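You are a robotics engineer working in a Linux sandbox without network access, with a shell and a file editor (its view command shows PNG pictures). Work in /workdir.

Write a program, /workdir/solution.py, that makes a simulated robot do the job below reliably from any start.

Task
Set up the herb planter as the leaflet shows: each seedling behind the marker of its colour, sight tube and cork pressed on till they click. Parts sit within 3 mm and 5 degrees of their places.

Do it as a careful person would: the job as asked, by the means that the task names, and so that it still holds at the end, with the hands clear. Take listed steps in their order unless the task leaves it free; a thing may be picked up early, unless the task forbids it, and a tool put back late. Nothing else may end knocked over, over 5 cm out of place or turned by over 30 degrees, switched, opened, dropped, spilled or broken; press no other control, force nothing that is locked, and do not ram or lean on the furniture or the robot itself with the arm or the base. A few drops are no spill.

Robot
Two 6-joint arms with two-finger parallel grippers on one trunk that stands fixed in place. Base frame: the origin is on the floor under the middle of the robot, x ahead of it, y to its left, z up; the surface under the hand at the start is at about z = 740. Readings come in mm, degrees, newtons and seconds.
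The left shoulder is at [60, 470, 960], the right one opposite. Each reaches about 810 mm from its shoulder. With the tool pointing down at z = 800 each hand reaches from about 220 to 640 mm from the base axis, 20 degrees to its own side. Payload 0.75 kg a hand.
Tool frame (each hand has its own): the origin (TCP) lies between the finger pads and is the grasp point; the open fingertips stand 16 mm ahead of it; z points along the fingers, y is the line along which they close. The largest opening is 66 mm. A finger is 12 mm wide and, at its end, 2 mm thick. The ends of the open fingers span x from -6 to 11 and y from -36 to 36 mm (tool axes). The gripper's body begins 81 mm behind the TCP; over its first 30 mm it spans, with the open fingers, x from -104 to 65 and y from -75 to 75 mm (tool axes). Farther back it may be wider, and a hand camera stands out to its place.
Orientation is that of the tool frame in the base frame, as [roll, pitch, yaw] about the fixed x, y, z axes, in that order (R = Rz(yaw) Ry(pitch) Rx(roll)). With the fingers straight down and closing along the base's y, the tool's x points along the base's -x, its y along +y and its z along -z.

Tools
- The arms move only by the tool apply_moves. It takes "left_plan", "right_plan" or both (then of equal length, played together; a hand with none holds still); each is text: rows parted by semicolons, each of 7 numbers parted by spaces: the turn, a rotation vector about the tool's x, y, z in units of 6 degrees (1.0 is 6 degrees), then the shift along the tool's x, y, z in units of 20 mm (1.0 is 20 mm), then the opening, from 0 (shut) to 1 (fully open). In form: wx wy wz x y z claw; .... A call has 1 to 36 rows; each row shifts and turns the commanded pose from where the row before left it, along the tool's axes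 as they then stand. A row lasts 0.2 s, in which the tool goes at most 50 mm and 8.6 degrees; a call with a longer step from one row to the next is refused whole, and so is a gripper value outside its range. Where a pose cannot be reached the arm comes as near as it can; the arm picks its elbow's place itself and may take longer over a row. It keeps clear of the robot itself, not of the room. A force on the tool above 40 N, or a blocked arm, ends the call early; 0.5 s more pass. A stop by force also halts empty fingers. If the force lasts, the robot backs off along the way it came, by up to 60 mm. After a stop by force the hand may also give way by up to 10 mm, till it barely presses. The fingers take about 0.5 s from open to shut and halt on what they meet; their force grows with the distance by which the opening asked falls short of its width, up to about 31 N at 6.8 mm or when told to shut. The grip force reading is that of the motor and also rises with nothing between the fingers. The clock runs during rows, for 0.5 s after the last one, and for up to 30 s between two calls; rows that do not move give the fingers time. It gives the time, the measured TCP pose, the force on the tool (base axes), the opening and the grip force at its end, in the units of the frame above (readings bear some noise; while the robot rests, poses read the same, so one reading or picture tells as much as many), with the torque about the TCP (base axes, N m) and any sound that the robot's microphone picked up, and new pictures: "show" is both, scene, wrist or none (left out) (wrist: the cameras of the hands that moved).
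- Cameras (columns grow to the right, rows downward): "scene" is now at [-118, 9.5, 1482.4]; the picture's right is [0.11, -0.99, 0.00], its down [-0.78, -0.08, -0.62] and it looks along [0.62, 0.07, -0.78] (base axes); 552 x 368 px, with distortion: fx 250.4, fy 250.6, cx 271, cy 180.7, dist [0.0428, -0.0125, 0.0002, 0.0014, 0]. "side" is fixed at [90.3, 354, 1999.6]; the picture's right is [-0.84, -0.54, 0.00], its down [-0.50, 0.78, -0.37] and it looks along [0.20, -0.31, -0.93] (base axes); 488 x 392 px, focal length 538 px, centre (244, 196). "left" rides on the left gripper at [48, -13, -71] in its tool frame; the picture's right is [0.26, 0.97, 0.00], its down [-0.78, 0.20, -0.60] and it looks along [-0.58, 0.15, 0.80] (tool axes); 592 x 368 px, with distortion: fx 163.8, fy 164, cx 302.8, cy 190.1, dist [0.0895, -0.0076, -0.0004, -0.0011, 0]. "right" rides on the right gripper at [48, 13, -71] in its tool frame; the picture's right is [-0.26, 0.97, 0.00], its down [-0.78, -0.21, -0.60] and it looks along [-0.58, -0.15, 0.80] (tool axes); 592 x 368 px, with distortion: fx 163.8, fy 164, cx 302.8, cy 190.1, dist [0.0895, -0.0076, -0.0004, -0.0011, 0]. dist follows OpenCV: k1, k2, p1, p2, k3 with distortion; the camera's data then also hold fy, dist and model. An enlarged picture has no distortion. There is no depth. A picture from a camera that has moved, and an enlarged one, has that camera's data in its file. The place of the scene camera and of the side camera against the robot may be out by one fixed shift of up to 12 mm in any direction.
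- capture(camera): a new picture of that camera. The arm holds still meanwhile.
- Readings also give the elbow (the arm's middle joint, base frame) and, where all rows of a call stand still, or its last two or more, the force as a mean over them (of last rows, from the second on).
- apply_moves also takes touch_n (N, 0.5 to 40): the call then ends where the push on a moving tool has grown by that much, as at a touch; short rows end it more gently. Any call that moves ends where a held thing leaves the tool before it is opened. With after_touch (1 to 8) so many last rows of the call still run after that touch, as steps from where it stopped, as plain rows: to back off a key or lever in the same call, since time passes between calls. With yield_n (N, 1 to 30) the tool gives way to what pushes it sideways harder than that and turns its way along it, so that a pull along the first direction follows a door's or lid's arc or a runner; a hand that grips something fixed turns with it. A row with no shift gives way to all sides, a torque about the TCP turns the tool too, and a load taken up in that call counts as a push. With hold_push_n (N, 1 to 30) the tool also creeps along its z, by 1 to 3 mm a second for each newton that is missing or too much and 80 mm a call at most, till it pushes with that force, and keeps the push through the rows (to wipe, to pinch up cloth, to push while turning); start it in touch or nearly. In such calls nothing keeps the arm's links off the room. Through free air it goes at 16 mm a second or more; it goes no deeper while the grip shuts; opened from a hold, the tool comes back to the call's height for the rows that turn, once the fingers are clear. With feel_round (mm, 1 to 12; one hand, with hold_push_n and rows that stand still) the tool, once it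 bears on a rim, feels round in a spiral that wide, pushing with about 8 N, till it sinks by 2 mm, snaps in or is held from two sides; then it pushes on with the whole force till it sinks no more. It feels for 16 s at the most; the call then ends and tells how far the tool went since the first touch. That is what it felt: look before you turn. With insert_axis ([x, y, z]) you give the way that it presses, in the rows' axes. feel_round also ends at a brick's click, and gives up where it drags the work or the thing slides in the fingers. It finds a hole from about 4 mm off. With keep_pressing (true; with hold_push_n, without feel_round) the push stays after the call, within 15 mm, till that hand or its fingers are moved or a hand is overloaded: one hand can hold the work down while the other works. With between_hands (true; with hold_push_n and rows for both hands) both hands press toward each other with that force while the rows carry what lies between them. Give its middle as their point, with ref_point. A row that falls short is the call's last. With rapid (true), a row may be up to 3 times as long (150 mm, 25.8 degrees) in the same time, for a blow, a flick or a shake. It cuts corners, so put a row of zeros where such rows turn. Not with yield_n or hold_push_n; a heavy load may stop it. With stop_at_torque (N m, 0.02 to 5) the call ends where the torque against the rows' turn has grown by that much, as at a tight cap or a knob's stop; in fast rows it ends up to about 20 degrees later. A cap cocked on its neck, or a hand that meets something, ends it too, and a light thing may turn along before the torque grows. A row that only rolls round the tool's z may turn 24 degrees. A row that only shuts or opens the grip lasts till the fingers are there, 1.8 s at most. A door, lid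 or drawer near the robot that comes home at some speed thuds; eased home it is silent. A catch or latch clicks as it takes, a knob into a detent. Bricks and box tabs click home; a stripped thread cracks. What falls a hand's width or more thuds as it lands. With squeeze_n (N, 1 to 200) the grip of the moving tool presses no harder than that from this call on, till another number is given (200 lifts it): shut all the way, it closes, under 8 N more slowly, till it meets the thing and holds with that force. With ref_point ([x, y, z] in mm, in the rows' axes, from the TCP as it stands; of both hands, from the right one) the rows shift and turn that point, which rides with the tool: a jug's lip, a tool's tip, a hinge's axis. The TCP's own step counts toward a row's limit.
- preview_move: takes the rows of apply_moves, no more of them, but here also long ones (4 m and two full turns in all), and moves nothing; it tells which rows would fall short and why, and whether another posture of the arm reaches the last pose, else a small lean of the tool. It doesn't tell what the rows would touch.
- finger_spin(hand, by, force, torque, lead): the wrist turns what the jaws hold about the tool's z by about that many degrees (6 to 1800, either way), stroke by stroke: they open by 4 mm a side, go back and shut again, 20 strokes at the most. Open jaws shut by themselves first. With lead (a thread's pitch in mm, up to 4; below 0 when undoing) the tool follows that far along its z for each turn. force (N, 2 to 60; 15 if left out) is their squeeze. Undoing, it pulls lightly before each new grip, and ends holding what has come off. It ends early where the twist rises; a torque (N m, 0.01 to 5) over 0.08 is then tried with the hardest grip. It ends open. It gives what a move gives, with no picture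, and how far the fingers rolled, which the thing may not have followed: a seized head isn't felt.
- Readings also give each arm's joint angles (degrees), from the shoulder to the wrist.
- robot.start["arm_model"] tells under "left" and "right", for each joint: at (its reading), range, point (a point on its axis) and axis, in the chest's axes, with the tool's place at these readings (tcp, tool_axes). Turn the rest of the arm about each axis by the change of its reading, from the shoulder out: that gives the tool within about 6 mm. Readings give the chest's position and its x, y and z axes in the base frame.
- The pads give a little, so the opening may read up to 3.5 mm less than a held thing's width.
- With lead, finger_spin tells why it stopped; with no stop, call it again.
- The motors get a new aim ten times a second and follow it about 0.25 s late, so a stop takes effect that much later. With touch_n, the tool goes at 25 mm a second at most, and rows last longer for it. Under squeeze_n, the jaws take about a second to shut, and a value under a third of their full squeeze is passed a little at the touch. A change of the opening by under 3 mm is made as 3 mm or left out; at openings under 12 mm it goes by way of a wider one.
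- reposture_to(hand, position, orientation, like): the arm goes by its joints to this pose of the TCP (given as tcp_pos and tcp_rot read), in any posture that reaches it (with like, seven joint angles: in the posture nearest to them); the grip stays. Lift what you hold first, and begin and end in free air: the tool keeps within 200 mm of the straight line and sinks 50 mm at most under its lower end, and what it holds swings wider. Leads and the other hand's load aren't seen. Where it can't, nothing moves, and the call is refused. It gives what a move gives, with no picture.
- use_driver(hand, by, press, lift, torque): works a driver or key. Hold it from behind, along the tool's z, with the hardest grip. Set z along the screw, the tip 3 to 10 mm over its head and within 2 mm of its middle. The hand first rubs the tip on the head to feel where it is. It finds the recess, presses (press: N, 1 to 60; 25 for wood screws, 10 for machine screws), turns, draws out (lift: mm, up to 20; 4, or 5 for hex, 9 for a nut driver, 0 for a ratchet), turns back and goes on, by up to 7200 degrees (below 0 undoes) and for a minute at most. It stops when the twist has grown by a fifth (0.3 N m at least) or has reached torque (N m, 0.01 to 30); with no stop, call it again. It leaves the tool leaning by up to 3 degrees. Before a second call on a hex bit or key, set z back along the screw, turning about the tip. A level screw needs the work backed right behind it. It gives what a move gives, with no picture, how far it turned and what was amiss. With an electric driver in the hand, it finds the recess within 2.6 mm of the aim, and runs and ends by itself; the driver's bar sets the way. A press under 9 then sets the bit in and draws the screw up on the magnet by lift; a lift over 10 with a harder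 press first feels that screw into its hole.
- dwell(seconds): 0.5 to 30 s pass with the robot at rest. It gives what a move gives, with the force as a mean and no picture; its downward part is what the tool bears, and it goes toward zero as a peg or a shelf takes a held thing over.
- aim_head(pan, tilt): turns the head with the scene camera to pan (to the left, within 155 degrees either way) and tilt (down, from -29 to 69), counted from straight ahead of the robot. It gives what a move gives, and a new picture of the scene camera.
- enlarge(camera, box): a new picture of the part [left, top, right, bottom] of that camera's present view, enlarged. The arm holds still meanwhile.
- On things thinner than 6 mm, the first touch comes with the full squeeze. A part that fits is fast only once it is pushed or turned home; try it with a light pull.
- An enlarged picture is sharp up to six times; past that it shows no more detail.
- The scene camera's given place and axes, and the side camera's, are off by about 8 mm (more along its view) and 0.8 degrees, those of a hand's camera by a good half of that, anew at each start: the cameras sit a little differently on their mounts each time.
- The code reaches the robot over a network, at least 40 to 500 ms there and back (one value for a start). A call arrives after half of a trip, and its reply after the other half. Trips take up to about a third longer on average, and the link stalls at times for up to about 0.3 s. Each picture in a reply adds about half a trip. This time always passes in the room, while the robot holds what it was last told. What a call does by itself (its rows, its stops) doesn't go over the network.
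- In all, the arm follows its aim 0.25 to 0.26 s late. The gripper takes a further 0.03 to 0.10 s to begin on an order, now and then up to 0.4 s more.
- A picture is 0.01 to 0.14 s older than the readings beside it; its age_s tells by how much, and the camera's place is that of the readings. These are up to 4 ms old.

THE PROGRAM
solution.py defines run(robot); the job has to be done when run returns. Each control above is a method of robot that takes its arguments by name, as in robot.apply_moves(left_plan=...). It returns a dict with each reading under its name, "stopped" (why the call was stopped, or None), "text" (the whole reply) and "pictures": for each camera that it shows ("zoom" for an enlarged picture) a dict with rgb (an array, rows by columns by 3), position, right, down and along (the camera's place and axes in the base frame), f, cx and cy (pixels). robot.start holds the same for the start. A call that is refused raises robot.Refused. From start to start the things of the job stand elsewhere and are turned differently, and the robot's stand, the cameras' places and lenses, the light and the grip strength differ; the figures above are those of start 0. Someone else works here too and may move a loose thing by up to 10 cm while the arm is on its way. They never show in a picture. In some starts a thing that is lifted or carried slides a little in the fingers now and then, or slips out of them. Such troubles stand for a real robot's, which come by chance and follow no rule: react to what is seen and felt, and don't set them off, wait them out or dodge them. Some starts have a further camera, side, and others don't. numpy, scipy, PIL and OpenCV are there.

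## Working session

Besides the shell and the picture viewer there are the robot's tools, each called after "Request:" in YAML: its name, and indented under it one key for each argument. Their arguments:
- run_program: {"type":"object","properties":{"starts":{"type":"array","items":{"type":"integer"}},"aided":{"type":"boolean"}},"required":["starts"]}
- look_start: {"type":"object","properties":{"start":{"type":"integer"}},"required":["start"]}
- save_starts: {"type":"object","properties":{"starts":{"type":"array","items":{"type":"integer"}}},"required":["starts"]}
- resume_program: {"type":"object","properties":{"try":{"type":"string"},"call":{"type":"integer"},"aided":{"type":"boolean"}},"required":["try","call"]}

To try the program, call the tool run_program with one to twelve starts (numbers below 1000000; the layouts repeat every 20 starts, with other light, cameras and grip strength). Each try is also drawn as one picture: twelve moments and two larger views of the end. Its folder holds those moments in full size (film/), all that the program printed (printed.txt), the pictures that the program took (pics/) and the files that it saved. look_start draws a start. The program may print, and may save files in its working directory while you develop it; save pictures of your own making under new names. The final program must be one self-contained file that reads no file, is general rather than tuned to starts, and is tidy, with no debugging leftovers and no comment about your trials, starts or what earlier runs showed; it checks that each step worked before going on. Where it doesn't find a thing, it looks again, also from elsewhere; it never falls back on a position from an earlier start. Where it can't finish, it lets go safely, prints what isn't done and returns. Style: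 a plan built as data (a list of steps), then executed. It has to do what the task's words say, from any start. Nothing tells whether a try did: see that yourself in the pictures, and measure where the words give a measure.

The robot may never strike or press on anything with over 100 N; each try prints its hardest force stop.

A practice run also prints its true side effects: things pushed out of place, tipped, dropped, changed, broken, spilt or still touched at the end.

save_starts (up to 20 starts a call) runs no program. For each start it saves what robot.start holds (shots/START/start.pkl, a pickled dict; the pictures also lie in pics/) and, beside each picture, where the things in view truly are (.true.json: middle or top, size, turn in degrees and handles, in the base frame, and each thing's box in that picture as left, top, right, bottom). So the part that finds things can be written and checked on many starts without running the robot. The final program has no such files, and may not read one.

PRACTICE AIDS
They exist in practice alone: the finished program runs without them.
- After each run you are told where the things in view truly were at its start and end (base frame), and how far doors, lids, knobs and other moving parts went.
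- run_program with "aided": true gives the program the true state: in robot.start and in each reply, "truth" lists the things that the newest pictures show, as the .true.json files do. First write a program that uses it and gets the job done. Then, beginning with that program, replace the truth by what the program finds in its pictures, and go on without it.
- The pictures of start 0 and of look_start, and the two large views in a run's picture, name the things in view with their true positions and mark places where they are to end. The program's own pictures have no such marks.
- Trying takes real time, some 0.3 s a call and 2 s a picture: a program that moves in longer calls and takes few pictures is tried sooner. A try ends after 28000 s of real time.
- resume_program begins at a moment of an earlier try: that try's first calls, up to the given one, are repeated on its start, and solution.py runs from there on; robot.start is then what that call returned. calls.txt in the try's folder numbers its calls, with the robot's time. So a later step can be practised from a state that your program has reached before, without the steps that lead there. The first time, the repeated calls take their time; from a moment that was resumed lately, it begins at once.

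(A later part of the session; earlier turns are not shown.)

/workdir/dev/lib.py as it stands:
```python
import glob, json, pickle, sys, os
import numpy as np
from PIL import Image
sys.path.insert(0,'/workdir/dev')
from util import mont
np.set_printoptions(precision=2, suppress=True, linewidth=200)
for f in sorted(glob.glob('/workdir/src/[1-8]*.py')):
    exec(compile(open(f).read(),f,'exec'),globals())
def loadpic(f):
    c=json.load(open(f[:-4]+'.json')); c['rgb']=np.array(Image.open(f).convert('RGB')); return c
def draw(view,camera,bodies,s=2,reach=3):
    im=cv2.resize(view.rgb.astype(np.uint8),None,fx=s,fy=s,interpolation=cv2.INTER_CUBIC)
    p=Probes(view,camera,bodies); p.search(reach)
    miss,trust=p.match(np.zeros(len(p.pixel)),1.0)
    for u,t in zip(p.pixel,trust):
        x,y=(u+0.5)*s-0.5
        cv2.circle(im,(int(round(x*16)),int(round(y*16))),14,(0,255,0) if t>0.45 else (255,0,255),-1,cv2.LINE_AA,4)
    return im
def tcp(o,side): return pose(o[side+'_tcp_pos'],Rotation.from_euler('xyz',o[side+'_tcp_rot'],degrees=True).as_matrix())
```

```bash
cd /workdir; cat src/45_bench.py src/50_hand.py
```

```text
# ---------------------------------------------------------------------------------- the map

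FIXED = (0, 0, 0, 0, 0, 0)
RESTING = (0.4, 0.4, 0, 0, 0, 0.2)
STANDING = (1, 1, 0, 0, 0, 0.5)
HEAD_SLACK = (14, 14, 14, 0.8, 0.8, 0.8)


class Part:
    """A thing on the bench. step is the step that put it in its place, if any did."""

    def __init__(self, name, frame=None):
        self.name, self.kind, self.pose, self.step = name, KINDS[name], frame, None

    def body(self, slack=None, used=True):
        return Body(self.kind.shape, self.pose, slack, used=used)


def lattice(frame, half, step):
    """Points step apart on a level rectangle about the frame's origin."""
    xs, ys = (np.arange(-size, size + 0.1, step) for size in half)
    return carry(frame, [(x, y, 0) for x in xs for y in ys])


def yaws(middle, reach, step):
    return [upright((0, 0, 0), middle + yaw) for yaw in np.arange(-reach, reach + 0.1, step)]


def enlarged(robot, camera, view, bearer, points):
    """An enlarged view of the same camera that just shows the points."""
    pixels = view.project(carry(inverse(bearer), points))
    low, high = pixels.min(axis=0), pixels.max(axis=0)
    half = view.size / 2 * np.clip(((high - low) / view.size).max(), 1 / 6, 0.9)
    middle = ((low + high) / 2).clip(half, view.size - half)
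    box = [int(value) for value in (*(middle - half), *(middle + half))]
    return View(robot.enlarge(camera=camera, box=box)['pictures']['zoom'], view.mount)


def box_corners(low, high):
    return np.array([(x, y, z) for x in (low[0], high[0]) for y in (low[1], high[1])
                     for z in (low[2], high[2])], float)


def colour_of(view, camera, body, others):
    """The herb colour that is most like what the view shows of a seedling's cup or a marker."""
    colours = [colour for colour, _ in HERBS.values()]
    points = np.random.default_rng(0).uniform(body.shape.low, body.shape.high, (200, 3))
    points = carry(body.before(camera), points)
    depth, stuff, _ = trace([body], camera, np.zeros(3), unit(points), 'table')
    shown = np.isin(stuff, [STUFF[colour] for colour in colours]) \
        & (depth < trace(others, camera, np.zeros(3), unit(points), 'table')[0])
    if not shown.any():
        return None
    seen = np.median(tint(tones(view.sample(view.project(points[None, shown]))))[0], axis=0)
    return min(colours, key=lambda colour: norm(seen - tint(TONES[STUFF[colour]])))


class Bench:
    """Where the parts are, as the head camera sees them. The trough sets the map's frame."""

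    def __init__(self, robot):
        self.robot, self.fix = robot, np.eye(4)
        names = ['trough', 'board'] + [step.kind for step in PLAN]
        self.parts = [Part(name) for name in sorted(names, key=list(KINDS).index)]
        self.trough, self.board = self.parts[:2]

    def known(self, *besides):
        return [part for part in self.parts if part.pose is not None and part not in besides]

    def placed(self, name):
        """The part that the step of this name has put in place."""
        bases = {'trough': self.trough, 'board': self.board}
        return {**bases, **{part.step.name: part for part in self.known() if part.step}}.get(name)

    def seat(self, step):
        return self.placed(step.base).pose @ pose(step.at)

    def stack(self, part):
        """The part and those that it rests on, from the lowest up."""
        return (self.stack(self.placed(part.step.base)) if part.step else []) + [part]

    def load(self, part):
        """The parts that rest on this one."""
        return [other for other in self.known(part) if part in self.stack(other)]

    def shift(self, part, frame):
        """Gives a part a new pose. What rests on it goes along."""
        for other in self.load(part):
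            other.pose = frame @ inverse(part.pose) @ other.pose
        part.pose = frame

    def bodies(self, slacks=None):
        """A body for each known part, linked as the parts are stacked. slacks override the usual."""
        usual = {part: RESTING if part.step else STANDING for part in self.known(self.board)}
        bodies = {part: part.body({**usual, **(slacks or {})}.get(part)) for part in self.known()}
        for part, body in bodies.items():
            body.bases = [bodies[base] for base in self.stack(part)[:-1]]
        return bodies

    def ground(self, points):
        """The points, brought to the height of the board or of the table round it."""
        inside = (np.abs(carry(inverse(self.board.pose), points)[:, :2]) < BOARD[:2]).all(axis=1)
        return np.c_[points[:, :2], self.board.pose[2, 3] - BOARD[2] * ~inside]

    def find_kit(self):
        """Turns the head till it sees the trough, and finds the board under that."""
        area = lattice(pose((520, 0, TABLE + BOARD[2])), (260, 400), 8)
        for pan, tilt in ((0, 52), (0, 42), (25, 48), (-25, 48)):
            view = View(self.robot.aim_head(pan=pan, tilt=tilt)['pictures']['scene'])
            score, frame = scan(view, view.given, self.trough.kind.shape, yaws(0, 45, 5), area,
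                                8)[0]
            if score < 0.4:
                continue
            view = enlarged(self.robot, 'scene', view, view.given,
                            carry(frame, box_corners((-300, -300, 0), (120, 300, 0))))
            trough = Body(self.trough.kind.shape, frame, (6, 6, 0, 0, 0, 3))
            Fit(view.given, FIXED, [trough]).run([view], (12, 5))
            camera = Fit(view.given, HEAD_SLACK, [trough]).run([view], (5, 3, 2)).bearer
            if trough.support > SHOWN:
                self.trough.pose, self.fix = trough.pose, camera @ inverse(view.given)
                self.board.pose = self.search(self.board, view, camera)
            if self.board.pose is not None:
                return
        raise Trouble('the planter kit is not in sight')

    def guesses(self, part, view, camera):
        """Likely poses of a part that stands somewhere on or near the board."""
        shape, yaw = part.kind.shape, yaw_of(self.trough.pose)
        if part is self.trough or part is self.board:
            places = lattice(self.trough.pose, (150, 150), 6)
            return [frame for _, frame in scan(view, camera, shape, yaws(yaw, 24, 3), places, 6)]
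        sockets = [self.board.pose @ pose((*socket, 0)) for socket in part.kind.sockets]
        step, turns = (3, yaws(0, 0, 1)) if part.kind.round else (5, yaws(yaw, 40, 2.5))
        places = self.ground(lattice(self.board.pose, BOARD[:2] + 60, step))
        for other in self.known(self.board, part, *self.load(part)):
            foot = carry(inverse(other.pose), places + 2 * UP)
            places = places[other.kind.shape.clearance(foot) > 3]
        return sockets + [frame for _, frame in scan(view, camera, shape, turns, places, step)]

    def search(self, part, view, camera):
        """The pose at which the view shows the part, with what rests on it, if it does."""
        load, tried, best = self.load(part), [], (SHOWN, None)
        others = [other.body(used=False) for other in self.known(part, *load)]
        for frame in self.guesses(part, view, camera):
            if len(tried) < 5 and all(norm(frame[:3, 3] - place) > 12 for place in tried):
                tried.append(frame[:3, 3])
                body = Body(part.kind.shape, frame, np.multiply(STANDING, 3))
                riders = [Body(other.kind.shape, frame @ inverse(part.pose) @ other.pose)
                          for other in load]
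                for rider in riders:
                    rider.bases = [body]
                fit = Fit(camera, FIXED, others + riders + [body]).run([view], (5, 3, 2))
                if body.seen > 12 \
                        and part.kind.colour in (None, colour_of(view, camera, body, others)):
                    best = max(best, (fit.support, body.pose), key=FIRST)
        return best[1]

    def refit(self, views, slack):
        """Refines the camera's and the loose parts' poses. Returns the parts that do not show."""
        bodies = self.bodies()
        fit = Fit(self.fix @ views[0].given, slack, list(bodies.values())).run(views, (5, 3, 2))
        self.fix = fit.bearer @ inverse(views[0].given)
        for part, body in bodies.items():
            if body.shows and not part.step:
                self.shift(part, body.pose)
        return [part for part, body in bodies.items() if not body.shows]

    def survey(self, held=()):
        """Checks each part's place and searches for those that are not where they were."""
        first = self.board.pose is None
        if first:
            self.find_kit()
        view = View(self.robot.capture(camera='scene')['pictures']['scene'])
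        corner = (*(BOARD[:2] + 50), 0)
        views = [enlarged(self.robot, 'scene', view, self.fix @ view.given, carry(frame, corners))
                 for frame, corners in (
                     (self.board.pose, box_corners(np.negative(corner), corner)),
                     (self.trough.pose, box_corners((-55, -160, 0), (40, 160, 110))))]
        slack = HEAD_SLACK if first else (1, 1, 1, 0.1, 0.1, 0.1)
        gone = self.refit(views, slack)
        if any(self.trough in self.stack(part) for part in gone):
            frame = self.search(self.trough, views[0], self.fix @ view.given)
            self.shift(self.trough, self.trough.pose if frame is None else frame)
            gone = self.refit(views, slack)
        for part in self.parts[2:]:
            if part in gone and not part.step:
                part.pose = None
        for part in self.parts[2:]:
            if (part.pose is None or part in gone) and part not in held:
                frame = self.search(part, views[0], self.fix @ view.given)
                if frame is not None and not self.load(part):
                    part.pose, part.step = frame, None
        self.refit(views, slack)
# ---------------------------------------------------------------------------------- hands

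class Gauge:
    """Learns, as a Kalman filter, where the tool truly is for given joint readings.

    The unknowns are an offset of each joint, one of the tool and one of the whole arm.
    """

    def __init__(self, chain):
        self.chain = chain
        self.joints, self.tool, self.base = np.zeros(6), np.eye(4), pose(chain.shoulder)
        self.doubt = np.diag(np.array([3] * 6 + [3, 3, 3, 2, 2, 2, 20, 20, 12, 1, 1, 1.0]) ** 2)

    def _stand(self):
        return self.base @ pose(-self.chain.shoulder)

    def pose(self, angles):
        return self._stand() @ self.chain.links(angles + self.joints)[0] @ self.tool

    def posture(self, goal):
        return self.chain.posture(inverse(self._stand()) @ goal @ inverse(self.tool)) - self.joints

    def solve(self, goal, angles):
        angles, miss = self.chain.solve(inverse(self._stand()) @ goal @ inverse(self.tool),
                                        angles + self.joints)
        return angles - self.joints, miss

    def arm(self, goal):
        """The line from the shoulder to the wrist with the tool at goal."""
        return carry(goal @ inverse(self.tool), self.chain.wrist) - self.base[:3, 3]

    def _slopes(self, angles):
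        tool, slopes = self.chain.slopes(angles + self.joints)
        whole = np.eye(6)
        whole[:3, 3:] = np.radians(np.cross(np.eye(3), tool[:3, 3] - self.chain.shoulder)).T
        return np.hstack([slopes, np.kron(np.eye(2), tool[:3, :3]), whole])

    def spread(self, angles):
        slopes = self._slopes(angles)
        return np.sqrt(np.diag(slopes @ self.doubt @ slopes.T))

    def loosen(self, shift, spin):
        self.doubt[6:12, 6:12] += np.diag([shift ** 2] * 3 + [spin ** 2] * 3)

    def learn(self, angles, seen, doubt):
        slopes, miss = self._slopes(angles), step_between(self.pose(angles), seen)
        gain = self.doubt @ slopes.T @ np.linalg.inv(slopes @ self.doubt @ slopes.T + doubt)
        step = gain @ miss
        likeliest = nudged(self.pose(angles), slopes @ step)
        self.joints, self.base = self.joints + step[:6], nudged(self.base, step[12:])
        self.tool = self.tool @ inverse(self.pose(angles)) @ likeliest
        self.doubt = self.doubt - gain @ slopes @ self.doubt


class Hand:
    """One arm with its gripper. It is steered by its joints, whose friction is made up for."""

    PLAY = np.array([0.14, 0.68, 0.38, 0.1, 0.1, 0.17])
    STIFFNESS = np.radians([43, 265, 227, 10, 45, 10]) * 1000
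    WIDEST = 66.0
    LONGEST = 594.0

    def __init__(self, robot, side):
        self.robot, self.side = robot, side
        self.chain = Chain(robot.start, side)
        self.gauge = Gauge(self.chain)
        self.read(robot.start)
        self.aim, self.opening = self.angles, self.WIDEST
        self.sag, self.strain = np.zeros(6), np.zeros(6)
        self.given_mount = inverse(self.read_pose) @ View(robot.start['pictures'][side]).given
        self.mount = self.given_mount
        self.home = pose((300, 400 * np.sign(self.chain.shoulder[1]), 1020), tool_axes(0, 0))
        self.part, self.hold, self.held_gap = None, None, 0.0
        self.parked, self.calibrated, self.heard = False, False, ''

    def read(self, reply):
        def value(name):
            return reply[f'{self.side}_{name}']

        self.read_pose = pose(value('tcp_pos'), Rotation.from_euler(
            'xyz', value('tcp_rot'), degrees=True).as_matrix())
        self.angles = self.chain.solve(self.read_pose, np.array(value('joint angles'))[JOINTS])[0]
        self.gap, self.force = value('finger_gap'), np.array(value('contact_force'))

    @property
    def pose(self):
        return self.gauge.pose(self.angles)

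    @property
    def holds(self):
        return self.part is not None and self.gap > max(self.held_gap - 4, 1.5)

    def command(self, aims, rest=1, **options):
        """Sends the arm through these joint angles, a row each."""
        sent, steps = self.chain.links(self.aim)[0], []
        for angles in aims:
            step = inverse(sent) @ self.chain.links(angles)[0]
            spin, shift = turn_of(step[:3, :3]).round(2), step[:3, 3].round(1)
            sent = sent @ pose(shift, turn(spin))
            steps.append((*spin / 6, *shift / 20))
        rows = '; '.join(' '.join(f'{value:.5f}' for value in (*step, self.opening / self.WIDEST))
                         for step in steps + [np.zeros(6)] * rest)
        before = self.read_pose
        reply = self.robot.apply_moves(**{f'{self.side}_plan': rows, 'show': 'none'}, **options)
        self.read(reply)
        way = norm(step_between(before, self.read_pose) * (1, 1, 1, 3, 3, 3))
        self.gauge.loosen(0.15 + 0.004 * way, 0.05 + 0.001 * way)
        self.aim = self.angles + self.sag if reply['stopped'] else \
            self.chain.solve(sent, [self.aim, *aims][-1])[0]
        self.heard, self.parked = self.heard + reply['text'], False
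        if self.part is not None and not self.holds:
            raise Trouble(f'the {self.part.name} has slipped out of the {self.side} hand')
        if reply['stopped']:
            raise Trouble(reply['stopped'])

    def follow(self, path, free=True):
        """Moves through a list of joint angles. In free air it learns how the joints sag."""
        start = self.angles
        strain = ((self.aim - start - self.sag) / self.PLAY).clip(-1.3, 1.3)
        aims = []
        for before, after in zip([start, *path], path):
            strain = np.clip(strain + (after - before) / 0.06, np.minimum(strain, -1),
                             np.maximum(strain, 1))
            if not aims:
                aims.append(before + self.sag + 0.8 * strain * self.PLAY)
            aims.append(after + self.sag + strain * self.PLAY)
        for first in range(0, len(aims), 34):
            self.command(aims[first:first + 34])
        self.strain = strain.clip(-1, 1)
        if free:
            lag = self.aim - self.angles
            moved = (np.abs(self.angles - start) > 0.15) & (np.abs(strain) >= 1)
            self.sag = self.sag + 0.5 * moved * (lag - np.sign(strain) * self.PLAY - self.sag)
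            self.sag = self.sag.clip(lag - 1.3 * self.PLAY, lag + 1.3 * self.PLAY)

    def joints_at(self, goal, near):
        angles, miss = self.gauge.solve(goal, near)
        if miss > 1:
            raise Trouble(f'the {self.side} hand cannot reach that far')
        return angles

    def line(self, angles, goal, pace):
        """The joint angles along the straight way from angles to goal, at most pace mm apart."""
        start, path = self.gauge.pose(angles), [angles]
        step = step_between(start, goal)
        for share in np.linspace(0, 1, int(max(norm(step[:3]) / pace, norm(step[3:]) / 5)) + 2)[1:]:
            path.append(self.joints_at(nudged(start, share * step), path[-1]))
        return path[1:]

    def swing(self, angles, goal, pace):
        """The joint angles along the way to goal on which each joint turns evenly."""
        end = self.joints_at(goal, self.gauge.posture(goal))
        shares = np.linspace(0, 1, 9)
        frames = [self.gauge.pose(angles + share * (end - angles)) for share in shares]
        steps = np.array([step_between(a, b) for a, b in zip(frames, frames[1:])])
        count = 8 * max(np.linalg.norm(steps[:, :3], axis=1).max() / pace,
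                        np.linalg.norm(steps[:, 3:], axis=1).max() / 6)
        return [angles + share * (end - angles) for share in np.linspace(0, 1, int(count) + 2)[1:]]

    def move(self, goal, pace=10, free=True):
        self.follow(self.line(self.angles, goal, pace), free)

    def slopes(self, angles, point):
        """How a point that rides with the tool shifts and turns for a degree of each joint."""
        tool, slopes = self.chain.slopes(angles + self.gauge.joints)
        slopes[:3] += np.radians(np.cross(slopes[3:].T, tool[:3, :3] @ point)).T
        return slopes

    def dipped(self, angles, point, height):
        """The angles, with the shoulder alone turned till the riding point is at that height."""
        for _ in range(2):
            rise = height - carry(self.gauge.pose(angles), point)[2]
            angles = angles + np.eye(6)[1] * rise / self.slopes(angles, point)[2, 1]
        return angles

    def hover(self, goal, point, height):
        """The pose that much over goal from which the shoulder alone leads down to it."""
        angles = self.joints_at(goal, self.gauge.posture(goal))
        return self.gauge.pose(self.dipped(angles, point, carry(goal, point)[2] + height))

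    def line_up(self, goal, point, within):
        """Trims the wrist till a dip will bring the riding point within that much of its goal."""
        level, weight = carry(goal, point)[2], 1 / np.array([0.2, 0.2, 0.1, 1, 1, 0.2])
        for tries in range(16):
            angles = self.dipped(self.angles, point, level)
            miss = step_between(self.gauge.pose(angles) @ pose(point), goal @ pose(point))
            slopes = self.slopes(angles, point) * (0, 1, 0, 1, 1, 1)
            change = np.linalg.lstsq(slopes * weight[:, None], miss * weight, 1e-6)[0]
            if norm((miss - slopes @ change)[3:5]) > 1.5 or carry(self.pose, point)[2] < level + 1.5:
                self.move(self.hover(goal, point, 7))
            elif max(norm(miss[:2]), 1.5 * abs(miss[5])) < within * (1 + tries / 12):
                return
            else:
                self.trim(change * (0, 0, 0, 1, 1, 1))

    def trim(self, change):
        """Turns the joints a little further, taking up the play of those that turn back."""
        way, before = np.where(np.abs(change) > 0.03, np.sign(change), self.strain), self.angles
        self.command([self.aim + change + 0.8 * (way - self.strain) * self.PLAY])
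        moved = self.angles - before
        self.strain = np.where(np.abs(moved) > 0.1, np.sign(moved), way)

    def dip(self, point, height):
        """Lowers the riding point toward that height by the shoulder, with the wrist at ease."""
        angles = self.dipped(self.angles, point, height)
        aim = self.aim - 1.3 * self.strain * self.PLAY
        aim[1] = angles[1] + self.sag[1] + self.PLAY[1]
        self.ease(aim, np.eye(6)[1])

    def sink(self, point, height):
        """Dips till the riding point is down at that height. Tells whether it got there."""
        for beyond in (1, 3, 5):
            self.dip(point, height - beyond)
            if carry(self.pose, point)[2] < height + 0.8:
                return True
        return False

    def push(self, goal, point, force):
        """Bears down with the riding point at its goal, by that force as the joints' give tells."""
        angles = self.joints_at(goal, self.angles)
        give = np.degrees(self.slopes(angles, point)[2]) * -force / self.STIFFNESS
        strain = np.tanh(give / 0.3)
        self.ease(angles + self.sag + give + strain * self.PLAY, strain, 2)

    def relax(self):
        """Takes the strain off the joints, so that the hand stays put when it lets go."""
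        self.ease(self.angles + self.sag, np.zeros(6))

    def ease(self, aim, strain, rest=1):
        self.strain = strain
        self.command([self.aim + share * (aim - self.aim) for share in (0.4, 0.7, 1)], rest)

    def set_fingers(self, opening, **options):
        self.opening = min(opening, self.WIDEST)
        self.command([], 3, **options)
```

```bash
cd /workdir; cat src/55_reach.py src/60_job.py
```

```text
# ---------------------------------------------------------------------------------- reach

PAD = np.array([2.0, 0.0, 12.0])
TIP = np.array([5.0, 0.0, 16.0])
LIFT = 28.0
HOVER = 10.0
SPARE = 13.0


def tool_axes(heading, tilt):
    """The tool's axes when its fingers point down, tilted out toward heading."""
    return turn([0, 0, heading]) @ turn([0, -tilt, 0]) @ np.diag([-1.0, 1, -1])


def wires(pairs, spacing):
    return np.vstack([np.linspace(a, b, int(norm(np.subtract(b, a)) / spacing) + 2)
                      for a, b in pairs])


def cage(low, high):
    corners = box_corners(low, high)
    return [(a, b) for a in corners for b in corners if (a < b).sum() == 1 and (a > b).sum() == 0]


FINGER = wires([((-2.8, 0, 16), (-26, 6.6, -50)), ((6.9, 0, 16), (12, 6.6, -50)),
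                ((-2.8, 2.9, 16), (-26, 24, -50)), ((6.9, 2.9, 16), (21, 30, -50)),
                ((2, 2.9, 16), (0, 28, -50)), ((33, 6, -48), (33, 31, -48)),
                ((33, 6, -60), (33, 31, -60))], 3)
HOUSING = wires(cage((-30, -75, -111), (30, 75, -81)) + cage((-104, -35, -140), (-30, 35, -81))
                + cage((42, -25, -95), (65, 25, -65)) + cage((-35, -35, -200), (35, 35, -111)), 9)


def clearances(bench, points, others):
    """The least distance of the points from each of the other parts."""
    gaps = []
    for other in others:
        shape, local = other.kind.shape, carry(inverse(other.pose), points)
        near = ((local > shape.low - 30) & (local < shape.high + 30)).all(axis=1)
        gaps.append(shape.clearance(local[near]).min() if near.any() else 30.0)
    return np.array(gaps + [(points[:, 2] - bench.board.pose[2, 3] + BOARD[2]).min()])


def housing_clearances(bench, tool, others):
    """As clearances, for the gripper's body, which also keeps off the leaflet and other kits."""
    points = carry(tool, HOUSING)
    local = carry(inverse(bench.board.pose), points)
    beside = np.maximum(local[:, 2] - 35, BOARD[1] + 20 - np.abs(local[:, 1]))
    behind = BOARD[0] + 35 + 0.15 * local[:, 2] - local[:, 0]
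    return np.r_[clearances(bench, points, others), beside.min(), behind.min()]


def fingers_at(tool, gap):
    return carry(tool, np.vstack(finger_points(FINGER, gap)))


@dataclass(eq=False)
class Grip:
    """One hand on a part: the tool's pose in the part's frame, the fingers' opening and a cost."""
    hand: Hand
    tool: np.ndarray
    opening: float
    cost: float = 0.0


def rise_over(kind):
    """How far the hand rises from its grip till its fingertips are over the part."""
    return kind.shape.high[2] - kind.low + 8


def grips_on(kind, hands):
    """Each way to hold a kind of part."""
    for hand, (y, width), heading, tilt in product(hands, kind.holds, kind.headings,
                                                   range(10, kind.tilt + 1, 5)):
        axes = tool_axes(heading, tilt)
        place = (0, y, kind.low - (FINGER @ axes[2]).min()) - axes @ PAD * (1, 1, 0)
        yield Grip(hand, pose(place, axes), width + SPARE,
                   ((tilt - 20) / 45) ** 2 + abs(heading) / 12 + abs(y) / 200)


def touches_on(kind, hands):
    """Each way to set the shut fingertips on the top of a kind of part."""
    for hand, tilt in product(hands, range(5, 46, 5)):
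        axes = tool_axes(0, tilt)
        yield Grip(hand, pose(kind.shape.high[2] * UP - axes @ TIP, axes), 0, (tilt / 30) ** 2)


def posture_cost(hand, tool, rise):
    """Grows as the arm nears its full length, and as the wrist gets straight or twisted."""
    stretch = max(norm(hand.gauge.arm(raised(tool, height))) for height in (0, rise))
    if stretch > hand.LONGEST:
        return np.inf
    angles, limits = hand.gauge.posture(tool), hand.chain.limits
    spare = np.minimum(angles - limits[:, 0], limits[:, 1] - angles) / (5, 1, 1, 8, 8, 8)
    return np.exp((stretch - hand.LONGEST) / 10) + np.exp((18 - angles[4]) / 6) \
        + (angles[3] / 100) ** 2 + (angles[5] / 150) ** 2 + np.exp(4 - 2 * spare.min())


def crowding_cost(bench, part, tool, gap):
    """Grows as the fingers, open by gap, or the gripper's body come near other things."""
    others = bench.known(part)
    fingers = clearances(bench, fingers_at(tool, min(gap, Hand.WIDEST)), others)
    housing = housing_clearances(bench, tool, others)
    if fingers.min() < 0.8 or housing.min() < 5:
        return np.inf
    return np.exp(-fingers / 2.5).sum() + 2 * np.exp(-housing / 6).sum()


def stances(bench, part, frame, grips, rise):
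    """For each grip on the part at frame: its least cost, and the part's spin that gives that."""
    spins, table = yaws(0, 175, 10) if part.kind.round else [np.eye(4)], {}
    for grip in grips:
        table[grip] = (np.inf, None)
        for cost, spin in sorted(((posture_cost(grip.hand, frame @ spin @ grip.tool, rise), spin)
                                  for spin in spins), key=FIRST):
            if cost >= min(table[grip][0], 30):
                break
            cost += crowding_cost(bench, part, frame @ spin @ grip.tool, grip.opening)
            table[grip] = min(table[grip], (cost, spin), key=FIRST)
    return table


def stops(bench, part):
    """Steps to places where the part could wait: free sockets, or free spots on the board."""
    if part.kind.sockets:
        places = [replace(step, name='stop') for step in PLAN
                  if step.base == 'trough' and KINDS[step.kind].sockets == part.kind.sockets]
    else:
        spots = sorted(lattice(np.eye(4), BOARD[:2] - 35, 45), key=norm)
        places = [Step('stop', part.name, 'board', tuple(spot), 5) for spot in spots]
    others = bench.known(part, bench.board, *[bench.trough] * bool(part.kind.sockets))
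    return [step for step in places if clearances(
        bench, carry(bench.seat(step), part.kind.shape.cloud()), others)[:-1].min(initial=30) > 12]


def next_carry(bench, hands, part, step):
    """The best carry toward the step's place: straight there, or to a stop for a new grip.

    Returns the grip, the part's spin in it, the step that it ends with and the spin there.
    """
    grips, rise = list(grips_on(part.kind, hands)), max(rise_over(part.kind), LIFT)
    starts = {Grip(hand, inverse(hand.hold), hand.held_gap + SPARE): (0, np.eye(4))
              for hand in hands if hand.part is part} \
        or stances(bench, part, part.pose, grips, rise)
    starts = {grip: start for grip, start in starts.items() if start[0] < np.inf}

    def ends(place):
        return stances(bench, part, bench.seat(place), dict.fromkeys([*grips, *starts]),
                       max(rise, place.clear + HOVER))

    def cheapest(place, table, onward=0.0):
        return min(((onward + grip.cost + cost + table[grip][0], grip, spin, place, table[grip][1])
                    for grip, (cost, spin) in starts.items()), key=FIRST, default=(np.inf,))

    last = ends(step)
    best = cheapest(step, last)
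    for tried, stop in enumerate(stops(bench, part)):
        if best[0] < 3.3 + 0.15 * tried or not starts:
            break
        table = ends(stop)
        onward = 2 + min(grip.cost + table[grip][0] + last[grip][0] for grip in grips)
        best = min(best, cheapest(stop, table, onward), key=FIRST)
    if best[0] == np.inf:
        raise Trouble(f'no hand can bring the {part.name} to its place')
    return best[1:]


def lift_for(bench, hand):
    """How far the hand has to rise for the part in it to come free."""
    points = carry(hand.pose @ hand.hold, hand.part.kind.shape.cloud())
    return next((height for height in np.arange(LIFT, 90, 8)
                 if clearances(bench, points + height * UP, bench.known()).min() > 3), LIFT)


def within_reach(hand, frame):
    """The frame, drawn toward the shoulder till the arm reaches it."""
    while norm(hand.gauge.arm(frame)) > hand.LONGEST:
        frame = pose(frame[:3, 3] - 3 * unit(hand.gauge.arm(frame) * (1, 1, 0)), frame[:3, :3])
    return frame


def way_to(bench, hand, goal):
    """Three stretches of joint angles (up, across, down) that keep clear of all that is mapped."""
    others, ways = bench.known(), []

    def over(frame, height):
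        return within_reach(hand, raised(frame, max(height - frame[2, 3], 0)))

    def gap(angles):
        tool = hand.gauge.pose(angles)
        points = fingers_at(tool, hand.gap if hand.part else max(hand.gap, hand.opening))
        if hand.part:
            points = np.vstack([points, carry(tool @ hand.hold, hand.part.kind.shape.cloud())])
        return min(clearances(bench, points, others).min(),
                   housing_clearances(bench, tool, others).min())

    lowest = min(hand.pose[2, 3], goal[2, 3])
    for height in np.arange(lowest + 10, lowest + 200, 20):
        up = hand.line(hand.angles, over(hand.pose, height), 20)
        across = hand.swing(up[-1], over(goal, height), 30 if hand.part else 40)
        down = hand.line(across[-1], goal, 15)
        between = [(a + b) / 2 for a, b in zip([up[-1], *across], across)]
        least = min(min(map(gap, across + between)) - 8, *map(gap, up + down))
        ways.append((least, [up, across, down]))
        if least > 5:
            break
    return max(ways, key=lambda way: way[0])[1]
# ---------------------------------------------------------------------------------- the job

IN_HAND = np.array([1.5, 0.5, 1.5, 1.0, 3.0, 2.0])
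LOOSE = np.array([3, 3, 0, 0, 0, 2.0])
SEARCHES = ((1, (4, 2)), (1, (8, 4, 2)), (3, (24, 10, 4, 2)))
DITHER = [(0, 0)] * 3 + [(1, 0), (-1, 0), (0, 1), (0, -1), (1, 1), (-1, -1), (1, -1), (-1, 1)]
TRIES = 6


class Job:
    """Carries out the plan, step by step, and checks each step with the cameras."""

    def __init__(self, robot):
        self.robot, self.bench = robot, Bench(robot)
        self.hands = [Hand(robot, side) for side in ('left', 'right')]
        self.clicked = set()

    def park(self, hand):
        if hand.parked:
            return
        if self.bench.board.pose is None:
            hand.move(hand.home, 35)
        else:
            hand.follow(sum(way_to(self.bench, hand, hand.home), []))
        hand.parked = True

    def travel(self, hand, goal):
        """Takes the hand over the kit to goal, with the other one out of the way."""
        for other in self.hands:
            if other is not hand:
                self.park(other)
        hand.follow(sum(way_to(self.bench, hand, goal), []))

    def survey(self):
        for hand in self.hands:
            self.park(hand)
        self.bench.survey([hand.part for hand in self.hands])

    def picture(self, hand):
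        return View(self.robot.capture(camera=hand.side)['pictures'][hand.side], hand.mount)

    def calibrate(self, hand):
        """Finds the hand's camera on its mount, and by that camera the hand on the map."""
        trough, side = self.bench.trough, np.sign(hand.chain.shoulder[1])
        shots = [(View(self.robot.start['pictures'][hand.side]),
                  self.robot.start[f'{hand.side}_finger_gap'])]
        for place, heading, opening in (((-170, 220, 170), 10, 20), ((-150, 130, 160), -10, 40),
                                        ((-70, 60, 150), -25, 60)):
            hand.opening = opening
            goal = pose(carry(trough.pose, np.multiply(place, (1, side, 1))),
                        tool_axes(heading * side, 25))
            self.travel(hand, within_reach(hand, goal))
            shots.append((self.picture(hand), hand.gap))
        view = shots[-1][0]
        view.mount, sharpness = find_mount(hand.given_mount, shots)
        places = np.vstack([lattice(raised(trough.pose, rise), (70, 70), 5)
                            for rise in (-24, -12, 0, 12, 24)])
        seen = scan(view, hand.pose, trough.kind.shape, yaws(yaw_of(trough.pose), 9, 3),
                    places, 5)[0][1]
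        bodies = [part.body() for part in self.bench.known()] + [finger_masks(hand.gap)]
        fit = Fit(trough.pose @ inverse(seen) @ hand.pose, (8, 8, 8, 3, 3, 3), bodies)
        if fit.run([view], (30, 10, 5, 3)).support < SHOWN or sharpness < 0.3:
            raise Trouble(f'the {hand.side} camera does not find the kit')
        hand.mount, hand.calibrated = view.mount, True
        hand.gauge.learn(hand.angles, fit.bearer, fit.doubt)

    def look(self, hand, focus=None, spots=(), slack=None):
        """Finds by its camera where the hand, the part in it and the focus part are.

        The picture is enlarged round each of the spots. With slack, the focus part has to show.
        """
        bench, view, best = self.bench, self.picture(hand), (-np.inf,)
        spread = 1.5 * hand.gauge.spread(hand.angles) + (1, 1, 1, 0.3, 0.3, 0.3)
        for width, reaches in SEARCHES:
            bodies = bench.bodies({} if slack is None else {focus: np.multiply(slack, width)})
            needed = {} if slack is None else {focus: bodies[focus]}
            if hand.part:
                bodies[hand.part] = needed[hand.part] = Body(
                    hand.part.kind.shape, hand.hold, IN_HAND * width, True,
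                    pivot=carry(inverse(hand.hold), PAD))
            fit = Fit(hand.pose, spread * width, [*bodies.values(), finger_masks(hand.gap)])
            fit.run([view], reaches)
            supports = [fit.support] + [body.support for body in needed.values() if body.seen > 12]
            strain = (fit.way_back() / fit.slacks * width)[
                [0] + [1 + fit.loose.index(body) for body in needed.values()]]
            score = sum(supports) - 0.02 * np.log1p((strain ** 2).sum(axis=1)).sum()
            best = max(best, (score, fit, bodies, needed, min(supports)), key=FIRST)
            if best[-1] > (0.8 if reaches[0] < 7 else 0.65):
                break
        _, fit, bodies, needed, _ = best
        fit.run([view] + [enlarged(self.robot, hand.side, view, fit.bearer,
                                   spot + box_corners([-24] * 3, [24] * 3)) for spot in spots],
                (2, 2))
        for part, body in needed.items():
            if not body.shows:
                raise Trouble(f'the {hand.side} camera does not show the {part.name} where it was')
        if fit.support < SHOWN - 0.1:
            raise Trouble(f'the {hand.side} camera does not show the kit where it was')
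        hand.gauge.learn(hand.angles, fit.bearer, fit.doubt)
        change = hand.pose @ inverse(fit.bearer)
        for part in bench.known(bench.board) if focus else ():
            if bench.stack(part)[0] is bench.stack(focus)[0] and bodies[part].shows:
                frame = bodies[part].pose
                bench.shift(part, pose((*carry(change, frame[:3, 3])[:2], frame[2, 3]),
                                       frame[:3, :3]))
        if hand.part:
            hand.hold = bodies[hand.part].pose

    def fetch(self, part, grip):
        """Grips the part and lifts it clear."""
        hand, rise = grip.hand, rise_over(part.kind)

        def goal():
            return part.pose @ grip.tool

        hand.opening = min(grip.opening, hand.WIDEST)
        self.travel(hand, raised(goal(), rise + HOVER))
        self.look(hand, part, slack=LOOSE)
        hand.follow(hand.line(hand.angles, raised(goal(), rise), 6))
        hand.move(hand.hover(goal(), PAD, 7), 6)
        self.look(hand, part, [carry(goal(), PAD)], LOOSE / 2)
        for _ in range(4):
            hand.line_up(goal(), PAD, 1.0)
            hand.sink(PAD, carry(goal(), PAD)[2])
            if norm(carry(hand.pose, PAD) - carry(goal(), PAD)) < 2.5:
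                break
        hand.set_fingers(0, squeeze_n=part.kind.squeeze)
        if not max(grip.opening - SPARE - 6, 2) < hand.gap < grip.opening - SPARE + 4:
            hand.set_fingers(grip.opening)
            hand.move(raised(hand.pose, rise), 8)
            raise Trouble(f'the grip on the {part.name} has missed')
        hand.part, hand.hold, hand.held_gap = part, inverse(hand.pose) @ part.pose, hand.gap
        part.pose, part.step = None, None
        self.look(hand, spots=[carry(hand.pose, PAD)])
        hand.move(raised(hand.pose, lift_for(self.bench, hand)), 5)

    def put(self, hand, step, spin):
        """Brings the held part to its place and lets go of it there."""
        part, bench, base = hand.part, self.bench, self.bench.placed(step.base)

        def goal(height, aside=(0, 0)):
            return bench.seat(step) @ pose((*aside, height)) @ spin @ inverse(hand.hold)

        def level(height):
            return bench.seat(step)[2, 3] + height

        def height():
            return (hand.pose @ hand.hold)[2, 3] - level(0)

        def look(slack=None):
            sights = step.sights or [step.at + step.clear * UP]
            self.look(hand, base, carry(base.pose, sights), slack)

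        self.travel(hand, goal(step.clear + HOVER))
        look(None if base is bench.board else STANDING)
        for gate, play in step.gates:
            for aside in DITHER:
                hand.move(hand.hover(goal(gate), hand.hold[:3, 3], 6), 5)
                look()
                hand.line_up(goal(gate, 0.7 * np.array(aside)), hand.hold[:3, 3], play)
                hand.sink(hand.hold[:3, 3], level(gate - 4.3))
                look()
                if height() < gate - 2.8:
                    break
            else:
                hand.move(goal(step.clear + HOVER), 5)
                raise Trouble(f'the {part.name} does not go into its place')
        hand.heard = ''
        hand.move(goal(-2), 4, free=False)
        look()
        if height() > 1.5 + 1.5 * step.clicks:
            hand.push(goal(height()), hand.hold[:3, 3], 5)
            look()
        if height() > 5:
            hand.move(goal(step.clear + HOVER), 5)
            raise Trouble(f'the {part.name} sticks on the way to its seat')
        hand.relax()
        self.let_go(hand)
        self.check(hand, part, step)

    def let_go(self, hand):
        part = hand.part
        part.pose, hand.part = hand.pose @ hand.hold, None
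        hand.set_fingers(hand.held_gap + SPARE)
        hand.move(raised(hand.pose, rise_over(part.kind)), 5)

    def check(self, hand, part, step):
        """Looks at a part that was let go, and notes the step as done if it sits in its place."""
        self.look(hand, part, [part.pose[:3, 3] + part.kind.low * UP], (1.5, 1.5, 1.5, 2, 2, 1))
        off = inverse(self.bench.seat(step)) @ part.pose
        if norm(off[:2, 3]) > 3 or off[2, 3] > 2.5 + 3 * step.clicks or lean_of(off) > 6:
            raise Trouble(f'the {part.name} does not sit in its place')
        part.pose = self.bench.seat(step) @ upright(off[:3, 3] * (1, 1, 0), yaw_of(off))
        part.step = step if step in PLAN else None
        if 'snap' in hand.heard:
            self.clicked.add(step)

    def press(self, part):
        """Presses a part home with the shut fingertips, harder and harder till it clicks."""
        table = stances(self.bench, part, part.pose, touches_on(part.kind, self.hands), HOVER)
        grip = min(table, key=lambda grip: grip.cost + table[grip][0])
        hand, spin = grip.hand, table[grip][1]

        def goal():
            return part.pose @ spin @ grip.tool

        hand.opening, hand.heard = 0, ''
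        self.travel(hand, raised(goal(), 2 * HOVER))
        self.look(hand, part, slack=STANDING)
        hand.move(hand.hover(goal(), TIP, 8), 5)
        hand.line_up(goal(), TIP, 1.0)
        hand.sink(TIP, carry(goal(), TIP)[2] + 1)
        for force in (8, 13, 18, 23, 28, 32):
            hand.push(goal(), TIP, force)
            if 'snap' in hand.heard:
                self.clicked.add(part.step)
                break
        hand.relax()
        hand.move(raised(hand.pose, 2 * HOVER), 5)
        if part.step not in self.clicked:
            raise Trouble(f'the {part.name} has not clicked')

    def done(self, step):
        return self.bench.placed(step.name) and (not step.clicks or step in self.clicked)

    def advance(self, step):
        """Makes the next move toward a step: a grip, a carry or a press."""
        for hand in self.hands:
            if not hand.calibrated:
                return self.calibrate(hand)
        if self.bench.placed(step.name):
            return self.press(self.bench.placed(step.name))
        held = [hand.part for hand in self.hands if hand.part]
        free = [part for part in self.bench.known() if part.name == step.kind and not part.step]
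        if not held + free:
            raise Trouble(f'no {step.kind} is in sight')
        part = held[0] if held else max(free, key=lambda part: part.pose[1, 3])
        grip, spin, place, last_spin = next_carry(self.bench, self.hands, part, step)
        if held:
            return self.put(grip.hand, place, last_spin)
        part.pose = part.pose @ spin
        return self.fetch(part, grip)

    def recover(self):
        """Forgets a part that has left the fingers, and maps the bench anew."""
        for hand in self.hands:
            if hand.part and not hand.holds:
                hand.part = None
                hand.set_fingers(hand.held_gap + SPARE)
        self.survey()

    def carry_out(self, step):
        """Works at a step till it is done, and sets out anew after each trouble."""
        shaken = self.bench.board.pose is None
        for _ in range(TRIES):
            try:
                if shaken:
                    self.recover()
                for _ in range(10):
                    if self.done(step):
                        return True
                    self.advance(step)
            except (Trouble, self.robot.Refused) as trouble:
                print(f'{step.name}: {trouble}')
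            shaken = True
        return False


def run(robot):
    job = Job(robot)
    for step in PLAN:
        if not job.carry_out(step):
            break
    job.survey()
    print('Not done:', [step.name for step in PLAN if not job.done(step)])
```

```bash
cd /workdir; cat dev/lg dev/tr; cat dev/ba.py; cat dev/show.py; cat dev/t32.py; nproc; free -g; df -h . | tail -1
```

```text
#!/bin/bash
# lg RUN FROM TO : compact log
f=$(ls /workdir/runs/$1/dev.txt 2>/dev/null || echo /workdir/runs/$1/printed.txt)
awk -v a=${2:-0} -v b=${3:-99999} '{ if (match($0,/#[0-9]+/)) n=substr($0,RSTART+1,RLENGTH-1)+0; if (n>=a && n<=b) print }' $f | sed -E 's/ +/ /g; s/\[ /[/g; s/-0\. /0 /g; s/-0\.\]/0]/g; s/([0-9])\. /\1 /g; s/([0-9])\. ?\]/\1]/g; s/ \]/]/g' | cut -c1-${W:-190}
#!/bin/bash
# troubles of runs
for d in /workdir/runs/$1; do echo "== $(basename $d)"; grep -v "^#[0-9]* \+\(fit\|off\|line_up\|sink\|push\|shut\|FETCH\|PUT\|PRESS\|calib\)" $d/dev.txt | grep -v "\] -\?[0-9.]* [0-9]* \[\|heard: snap" | sed -E 's/ +/ /g' | cut -c1-${W:-170} | awk '{k=$0; sub(/#[0-9]+/,"",k); if (c[k]++<1) print}' | head -${N:-14}; done
"""bundle adjustment of curve offsets"""
from show import *
from multiprocessing import Pool
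from collections import defaultdict
def family(n): return n.split()[-1]
def one(a):
    run,e=a
    V=views_of(run,e); B=bodies_of(e)
    for b,q in zip(B,e['bodies']):
        if q['name']:
            b.slack=np.array((2,2,2,2,2,2.) if q['rides'] else (1.5,1.5,0,0,0,1) if q['pose'][2,3]<753 else (1.5,1.5,1,.3,.3,1))
            if not q['rides']:
                z=q['pose'][2,3]; z=752 if z<754.5 else z
                b.pose=upright((*q['pose'][:2,3],z),yaw_of(q['pose']))
            if q['rides'] and 'marker' in q['name']: b.used=False
            b.pivot=pose(q['pivot']); b.start=b.pose@b.pivot
    f=Fit(e['out'][0],(3,3,3,1,1,1),B).run(V,(3,2)); X=f.bearer
    if f.support<0.75: return None
    loose=[b for b in B if b.slack is not None]; n=6+6*len(loose)
    cols={}; A=[];Bm=[];r=[];W=[]
    for v in V:
        sc=min(v.focal[0]/V[0].focal[0],3); p=Probes(v,X,B); p.search(np.ceil(2.5*sc))
        rows,moved=p.slopes(X,B,loose); miss,trust=p.match(moved,1.0*np.sqrt(sc))
        for i in np.flatnonzero((trust>0.4)&(p.gain>0.9)):
            b=B[p.body[i]]; name=e['bodies'][p.body[i]]['name']
            if b.support<0.6: continue
            k=6+6*loose.index(b); pull=rows[i,k:k+3]@b.pose[:3,:3]
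            c=p.edge[i]%1000; nc=len(b.shape.curves)
            if c<nc:
                P=b.shape.curves[c][0]; ring=len(P)>=24 and norm(P[0]-P[-1])<2 and np.ptp(P[:,0])>3; ctr=P.mean(0)
                rad=unit((p.local[i]-ctr)*(1,1,0))@pull if ring else 0
                if ring and norm(ctr[:2])<0.01 and family(name)!='deck': pull=pull*(0,0,1)
            else:
                z=p.local[i,2]; c=-1-[j for j,l in enumerate(b.shape.limbs) if l[3]-.01<=z<=l[5]+.01][0]; l=b.shape.limbs[-1-c]; f=(z-l[3])/(l[5]-l[3])
                rad=unit(p.local[i]*(1,1,0))@pull; pull=np.array([rad*(1-f),rad*f,0]); rad=0
            key=(family(name),int(c)); j=cols.setdefault(key,len(cols))
            A.append(rows[i]);Bm.append((j,*pull,rad));r.append(miss[i]);W.append((j,trust[i],p.gain[i],sc))
    if not A: return None
    A=np.array(A);r=np.array(r);W=np.array(W);j=W[:,0].astype(int);cnt=np.bincount(j,W[:,1])
    w=W[:,1]/(0.2*W[:,3]+cnt[j]/2.5*((0.08*W[:,2])**2+(0.15*W[:,3])**2))
    C=np.zeros((len(r),4*len(cols)))
    for i,q in enumerate(Bm): C[i,4*int(q[0]):4*int(q[0])+4]=q[1:]
    pr=1/np.maximum(np.concatenate([(5,5,5,2,2,2)]+[b.slack for b in loose]),1e-3)**2
    H=np.linalg.inv(A.T@(A*w[:,None])+np.diag(pr)); AC=A.T@(C*w[:,None])
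    return list(cols),C.T@(C*w[:,None])-AC.T@H@AC, C.T@(w*r)-AC.T@H@(A.T@(w*r))
if __name__=='__main__':
    jobs=[]; fams=sys.argv[1].split(',')
    for r in sys.argv[2:]:
        for run in glob.glob('/workdir/runs/'+r):
            for e in pickle.load(open(run+'/log.pkl','rb')):
                if e['calls'][0]>560: continue
                if e['tag'] and not e['tag'].startswith('cal') and not(e['tag']=='left' and run.endswith('018_start1') and e['calls'][0]>75) and any(b['name'] and family(b['name']) in fams and b['seen']>100 for b in e['bodies']): jobs.append((run,e))
    jobs=jobs[::len(jobs)//130+1]
    R=[x for x in Pool(2).map(one,jobs) if x]; print(len(jobs),len(R))
    keys=sorted({k for x in R for k in x[0]}); ix={k:i for i,k in enumerate(keys)}
    H=np.eye(4*len(keys))/0.6**2; g=np.zeros(4*len(keys))
    for ks,h,b in R:
        I=np.concatenate([4*ix[k]+np.arange(4) for k in ks]); H[np.ix_(I,I)]+=h; g[I]+=b
    S=np.linalg.inv(H); x=(S@g).reshape(-1,4); sd=np.sqrt(np.diag(S)).reshape(-1,4)
    shapes={family(n):k.shape for n,k in KINDS.items()}
    for k,o,s in zip(keys,x,sd):
        if k[0] not in fams or s.min()>0.3: continue
        sh=shapes[k[0]]
        if k[1]<0: l=sh.limbs[-1-k[1]]; print(k[0],'limb',l[2:],'-> r0 %.2f r1 %.2f'%(l[2]+o[0],l[4]+o[1])); continue
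        P=sh.curves[k[1]][0]; c=P.mean(0); ring=len(P)>=24 and norm(P[0]-P[-1])<2 and np.ptp(P[:,0])>3
        c4=np.r_[c,norm(P[0]-c) if ring else 0]
        print(k[0],' '.join('%s %.1f%s'%(n,c4[i],'%+.2f'%o[i] if s[i]<0.4 else '') for i,n in enumerate('xyzr') if (ring or i<3 and (np.ptp(P[:,i])<0.1 or abs(c[i])>1))and not(ring and i<2 and s[i]>0.55)))
"""show.py RUN CALL... : overlay of logged fits"""
from lib import *
def bodies_of(e):
    out=[]
    for b in e['bodies']:
        if b['name']: out.append(Body(KINDS[b['name']].shape,b['pose'],None,b['rides'],b['used']))
        else: out.append(finger_masks(e['gap']))
    return out
def picmap(run):
    cs=[int(l.split()[0]) for l in open(run+'/calls.txt') if l.split() and l.split()[-1] in('aim_head','capture','enlarge')]
    ps=sorted((p for p in glob.glob(run+'/pics/*.png') if not os.path.basename(p).startswith('000')),key=lambda p:int(os.path.basename(p).split('_')[0]))
    return dict(zip(cs,ps))
def views_of(run,e):
    m=picmap(run)
    return [View(loadpic(m[c]),e['mount']) for c in e['calls']]
if __name__=='__main__':
    run=glob.glob('/workdir/runs/'+sys.argv[1])[0]; L=pickle.load(open(run+'/log.pkl','rb')); ims=[]
    raw='raw' in sys.argv
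    for c in sys.argv[2:]:
        if not c.isdigit(): continue
        e=[e for e in L if int(c) in e['calls']][-1]
        v=views_of(run,e)[e['calls'].index(int(c))]
        ims.append(cv2.resize(v.rgb.astype(np.uint8),None,fx=1.3,fy=1.3) if raw else draw(v,e["out"][0],bodies_of(e),1.3))
    h=max(i.shape[0] for i in ims); w=max(i.shape[1] for i in ims)
    ims=[np.pad(i,((0,h-i.shape[0]),(0,w-i.shape[1]),(0,0))) for i in ims]
    if len(ims)%2 and len(ims)>1: ims.append(0*ims[0])
    im=np.vstack([np.hstack(ims[i:i+2]) for i in range(0,len(ims),2)])
    Image.fromarray(im).save('/workdir/dev/o.png')
from show import *
def load(run,call):
    run='/workdir/runs/'+run; L=pickle.load(open(run+'/log.pkl','rb'))
    e=[e for e in L if call in e['calls']][-1]; return e,views_of(run,e)
def rectify(v,F,x=-2):
    s=11; ys,zs=np.meshgrid(np.arange(22,-22,-1/s),np.arange(58,-4,-1/s))
    im=v.sample(v.project(carry(F,np.stack([0*ys+x,ys,zs],-1))))
    im=(255*(im/255)**0.7).astype(np.uint8).copy()
    for y in (-18,-6,0,6,18): im[::6,int((22-y)*s)]=(0,255,0)
    for z in (0,3,30,32,54): im[int((58-z)*s),::6]=(0,255,0)
    return im
if __name__=='__main__':
  ims=[]
  for run,g,later in (('022_start3',302,350),('022_start3',558,565),('022_start3',597,601),('022_start1',268,287)):
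    e,V=load(run,g); B=bodies_of(e); i=[k for k,b in enumerate(e['bodies']) if b['rides'] and b['name']][0]
    X=e['out'][0]; P=X@e['bodies'][i]['start']@inverse(pose(e['bodies'][i]['pivot']))
    b=Body(B[i].shape,upright((*P[:2,3],752),yaw_of(P)),(2,2,0,.3,.3,2)); B[i]=b
    f=Fit(X,(1,1,1,.3,.3,.3),B).run(V,(4,2,2)); hold=inverse(f.bearer)@b.pose
    print(run,g,b.support,step_between(e['bodies'][i]['pose'],hold))
    ims.append(rectify(V[1],hold))
    e2,V2=load(run,later); ims.append(rectify(V2[1],hold))
    B=bodies_of(e2); i=[k for k,b in enumerate(e2['bodies']) if b['rides'] and b['name']][0]
    b=B[i]=Body(B[i].shape,hold,(1.5,.5,1.5,1,3,2),True,pivot=carry(inverse(hold),PAD))
    f=Fit(e2['out'][0],(1,1,1,.3,.3,.3),B).run(V2,(4,2,2)); print('   refit',b.support,-b.way_back(),'foot',b.pose[:3,3]-hold[:3,3])
  mont(ims[0::2]+ims[1::2],'o.png',4,0.8)
2
               total        used        free      shared  buff/cache   available
Mem:               3           0           3           0           0           3
Swap:              0           0           0
/dev/vda        252G  2.6G   79G   4% /
```

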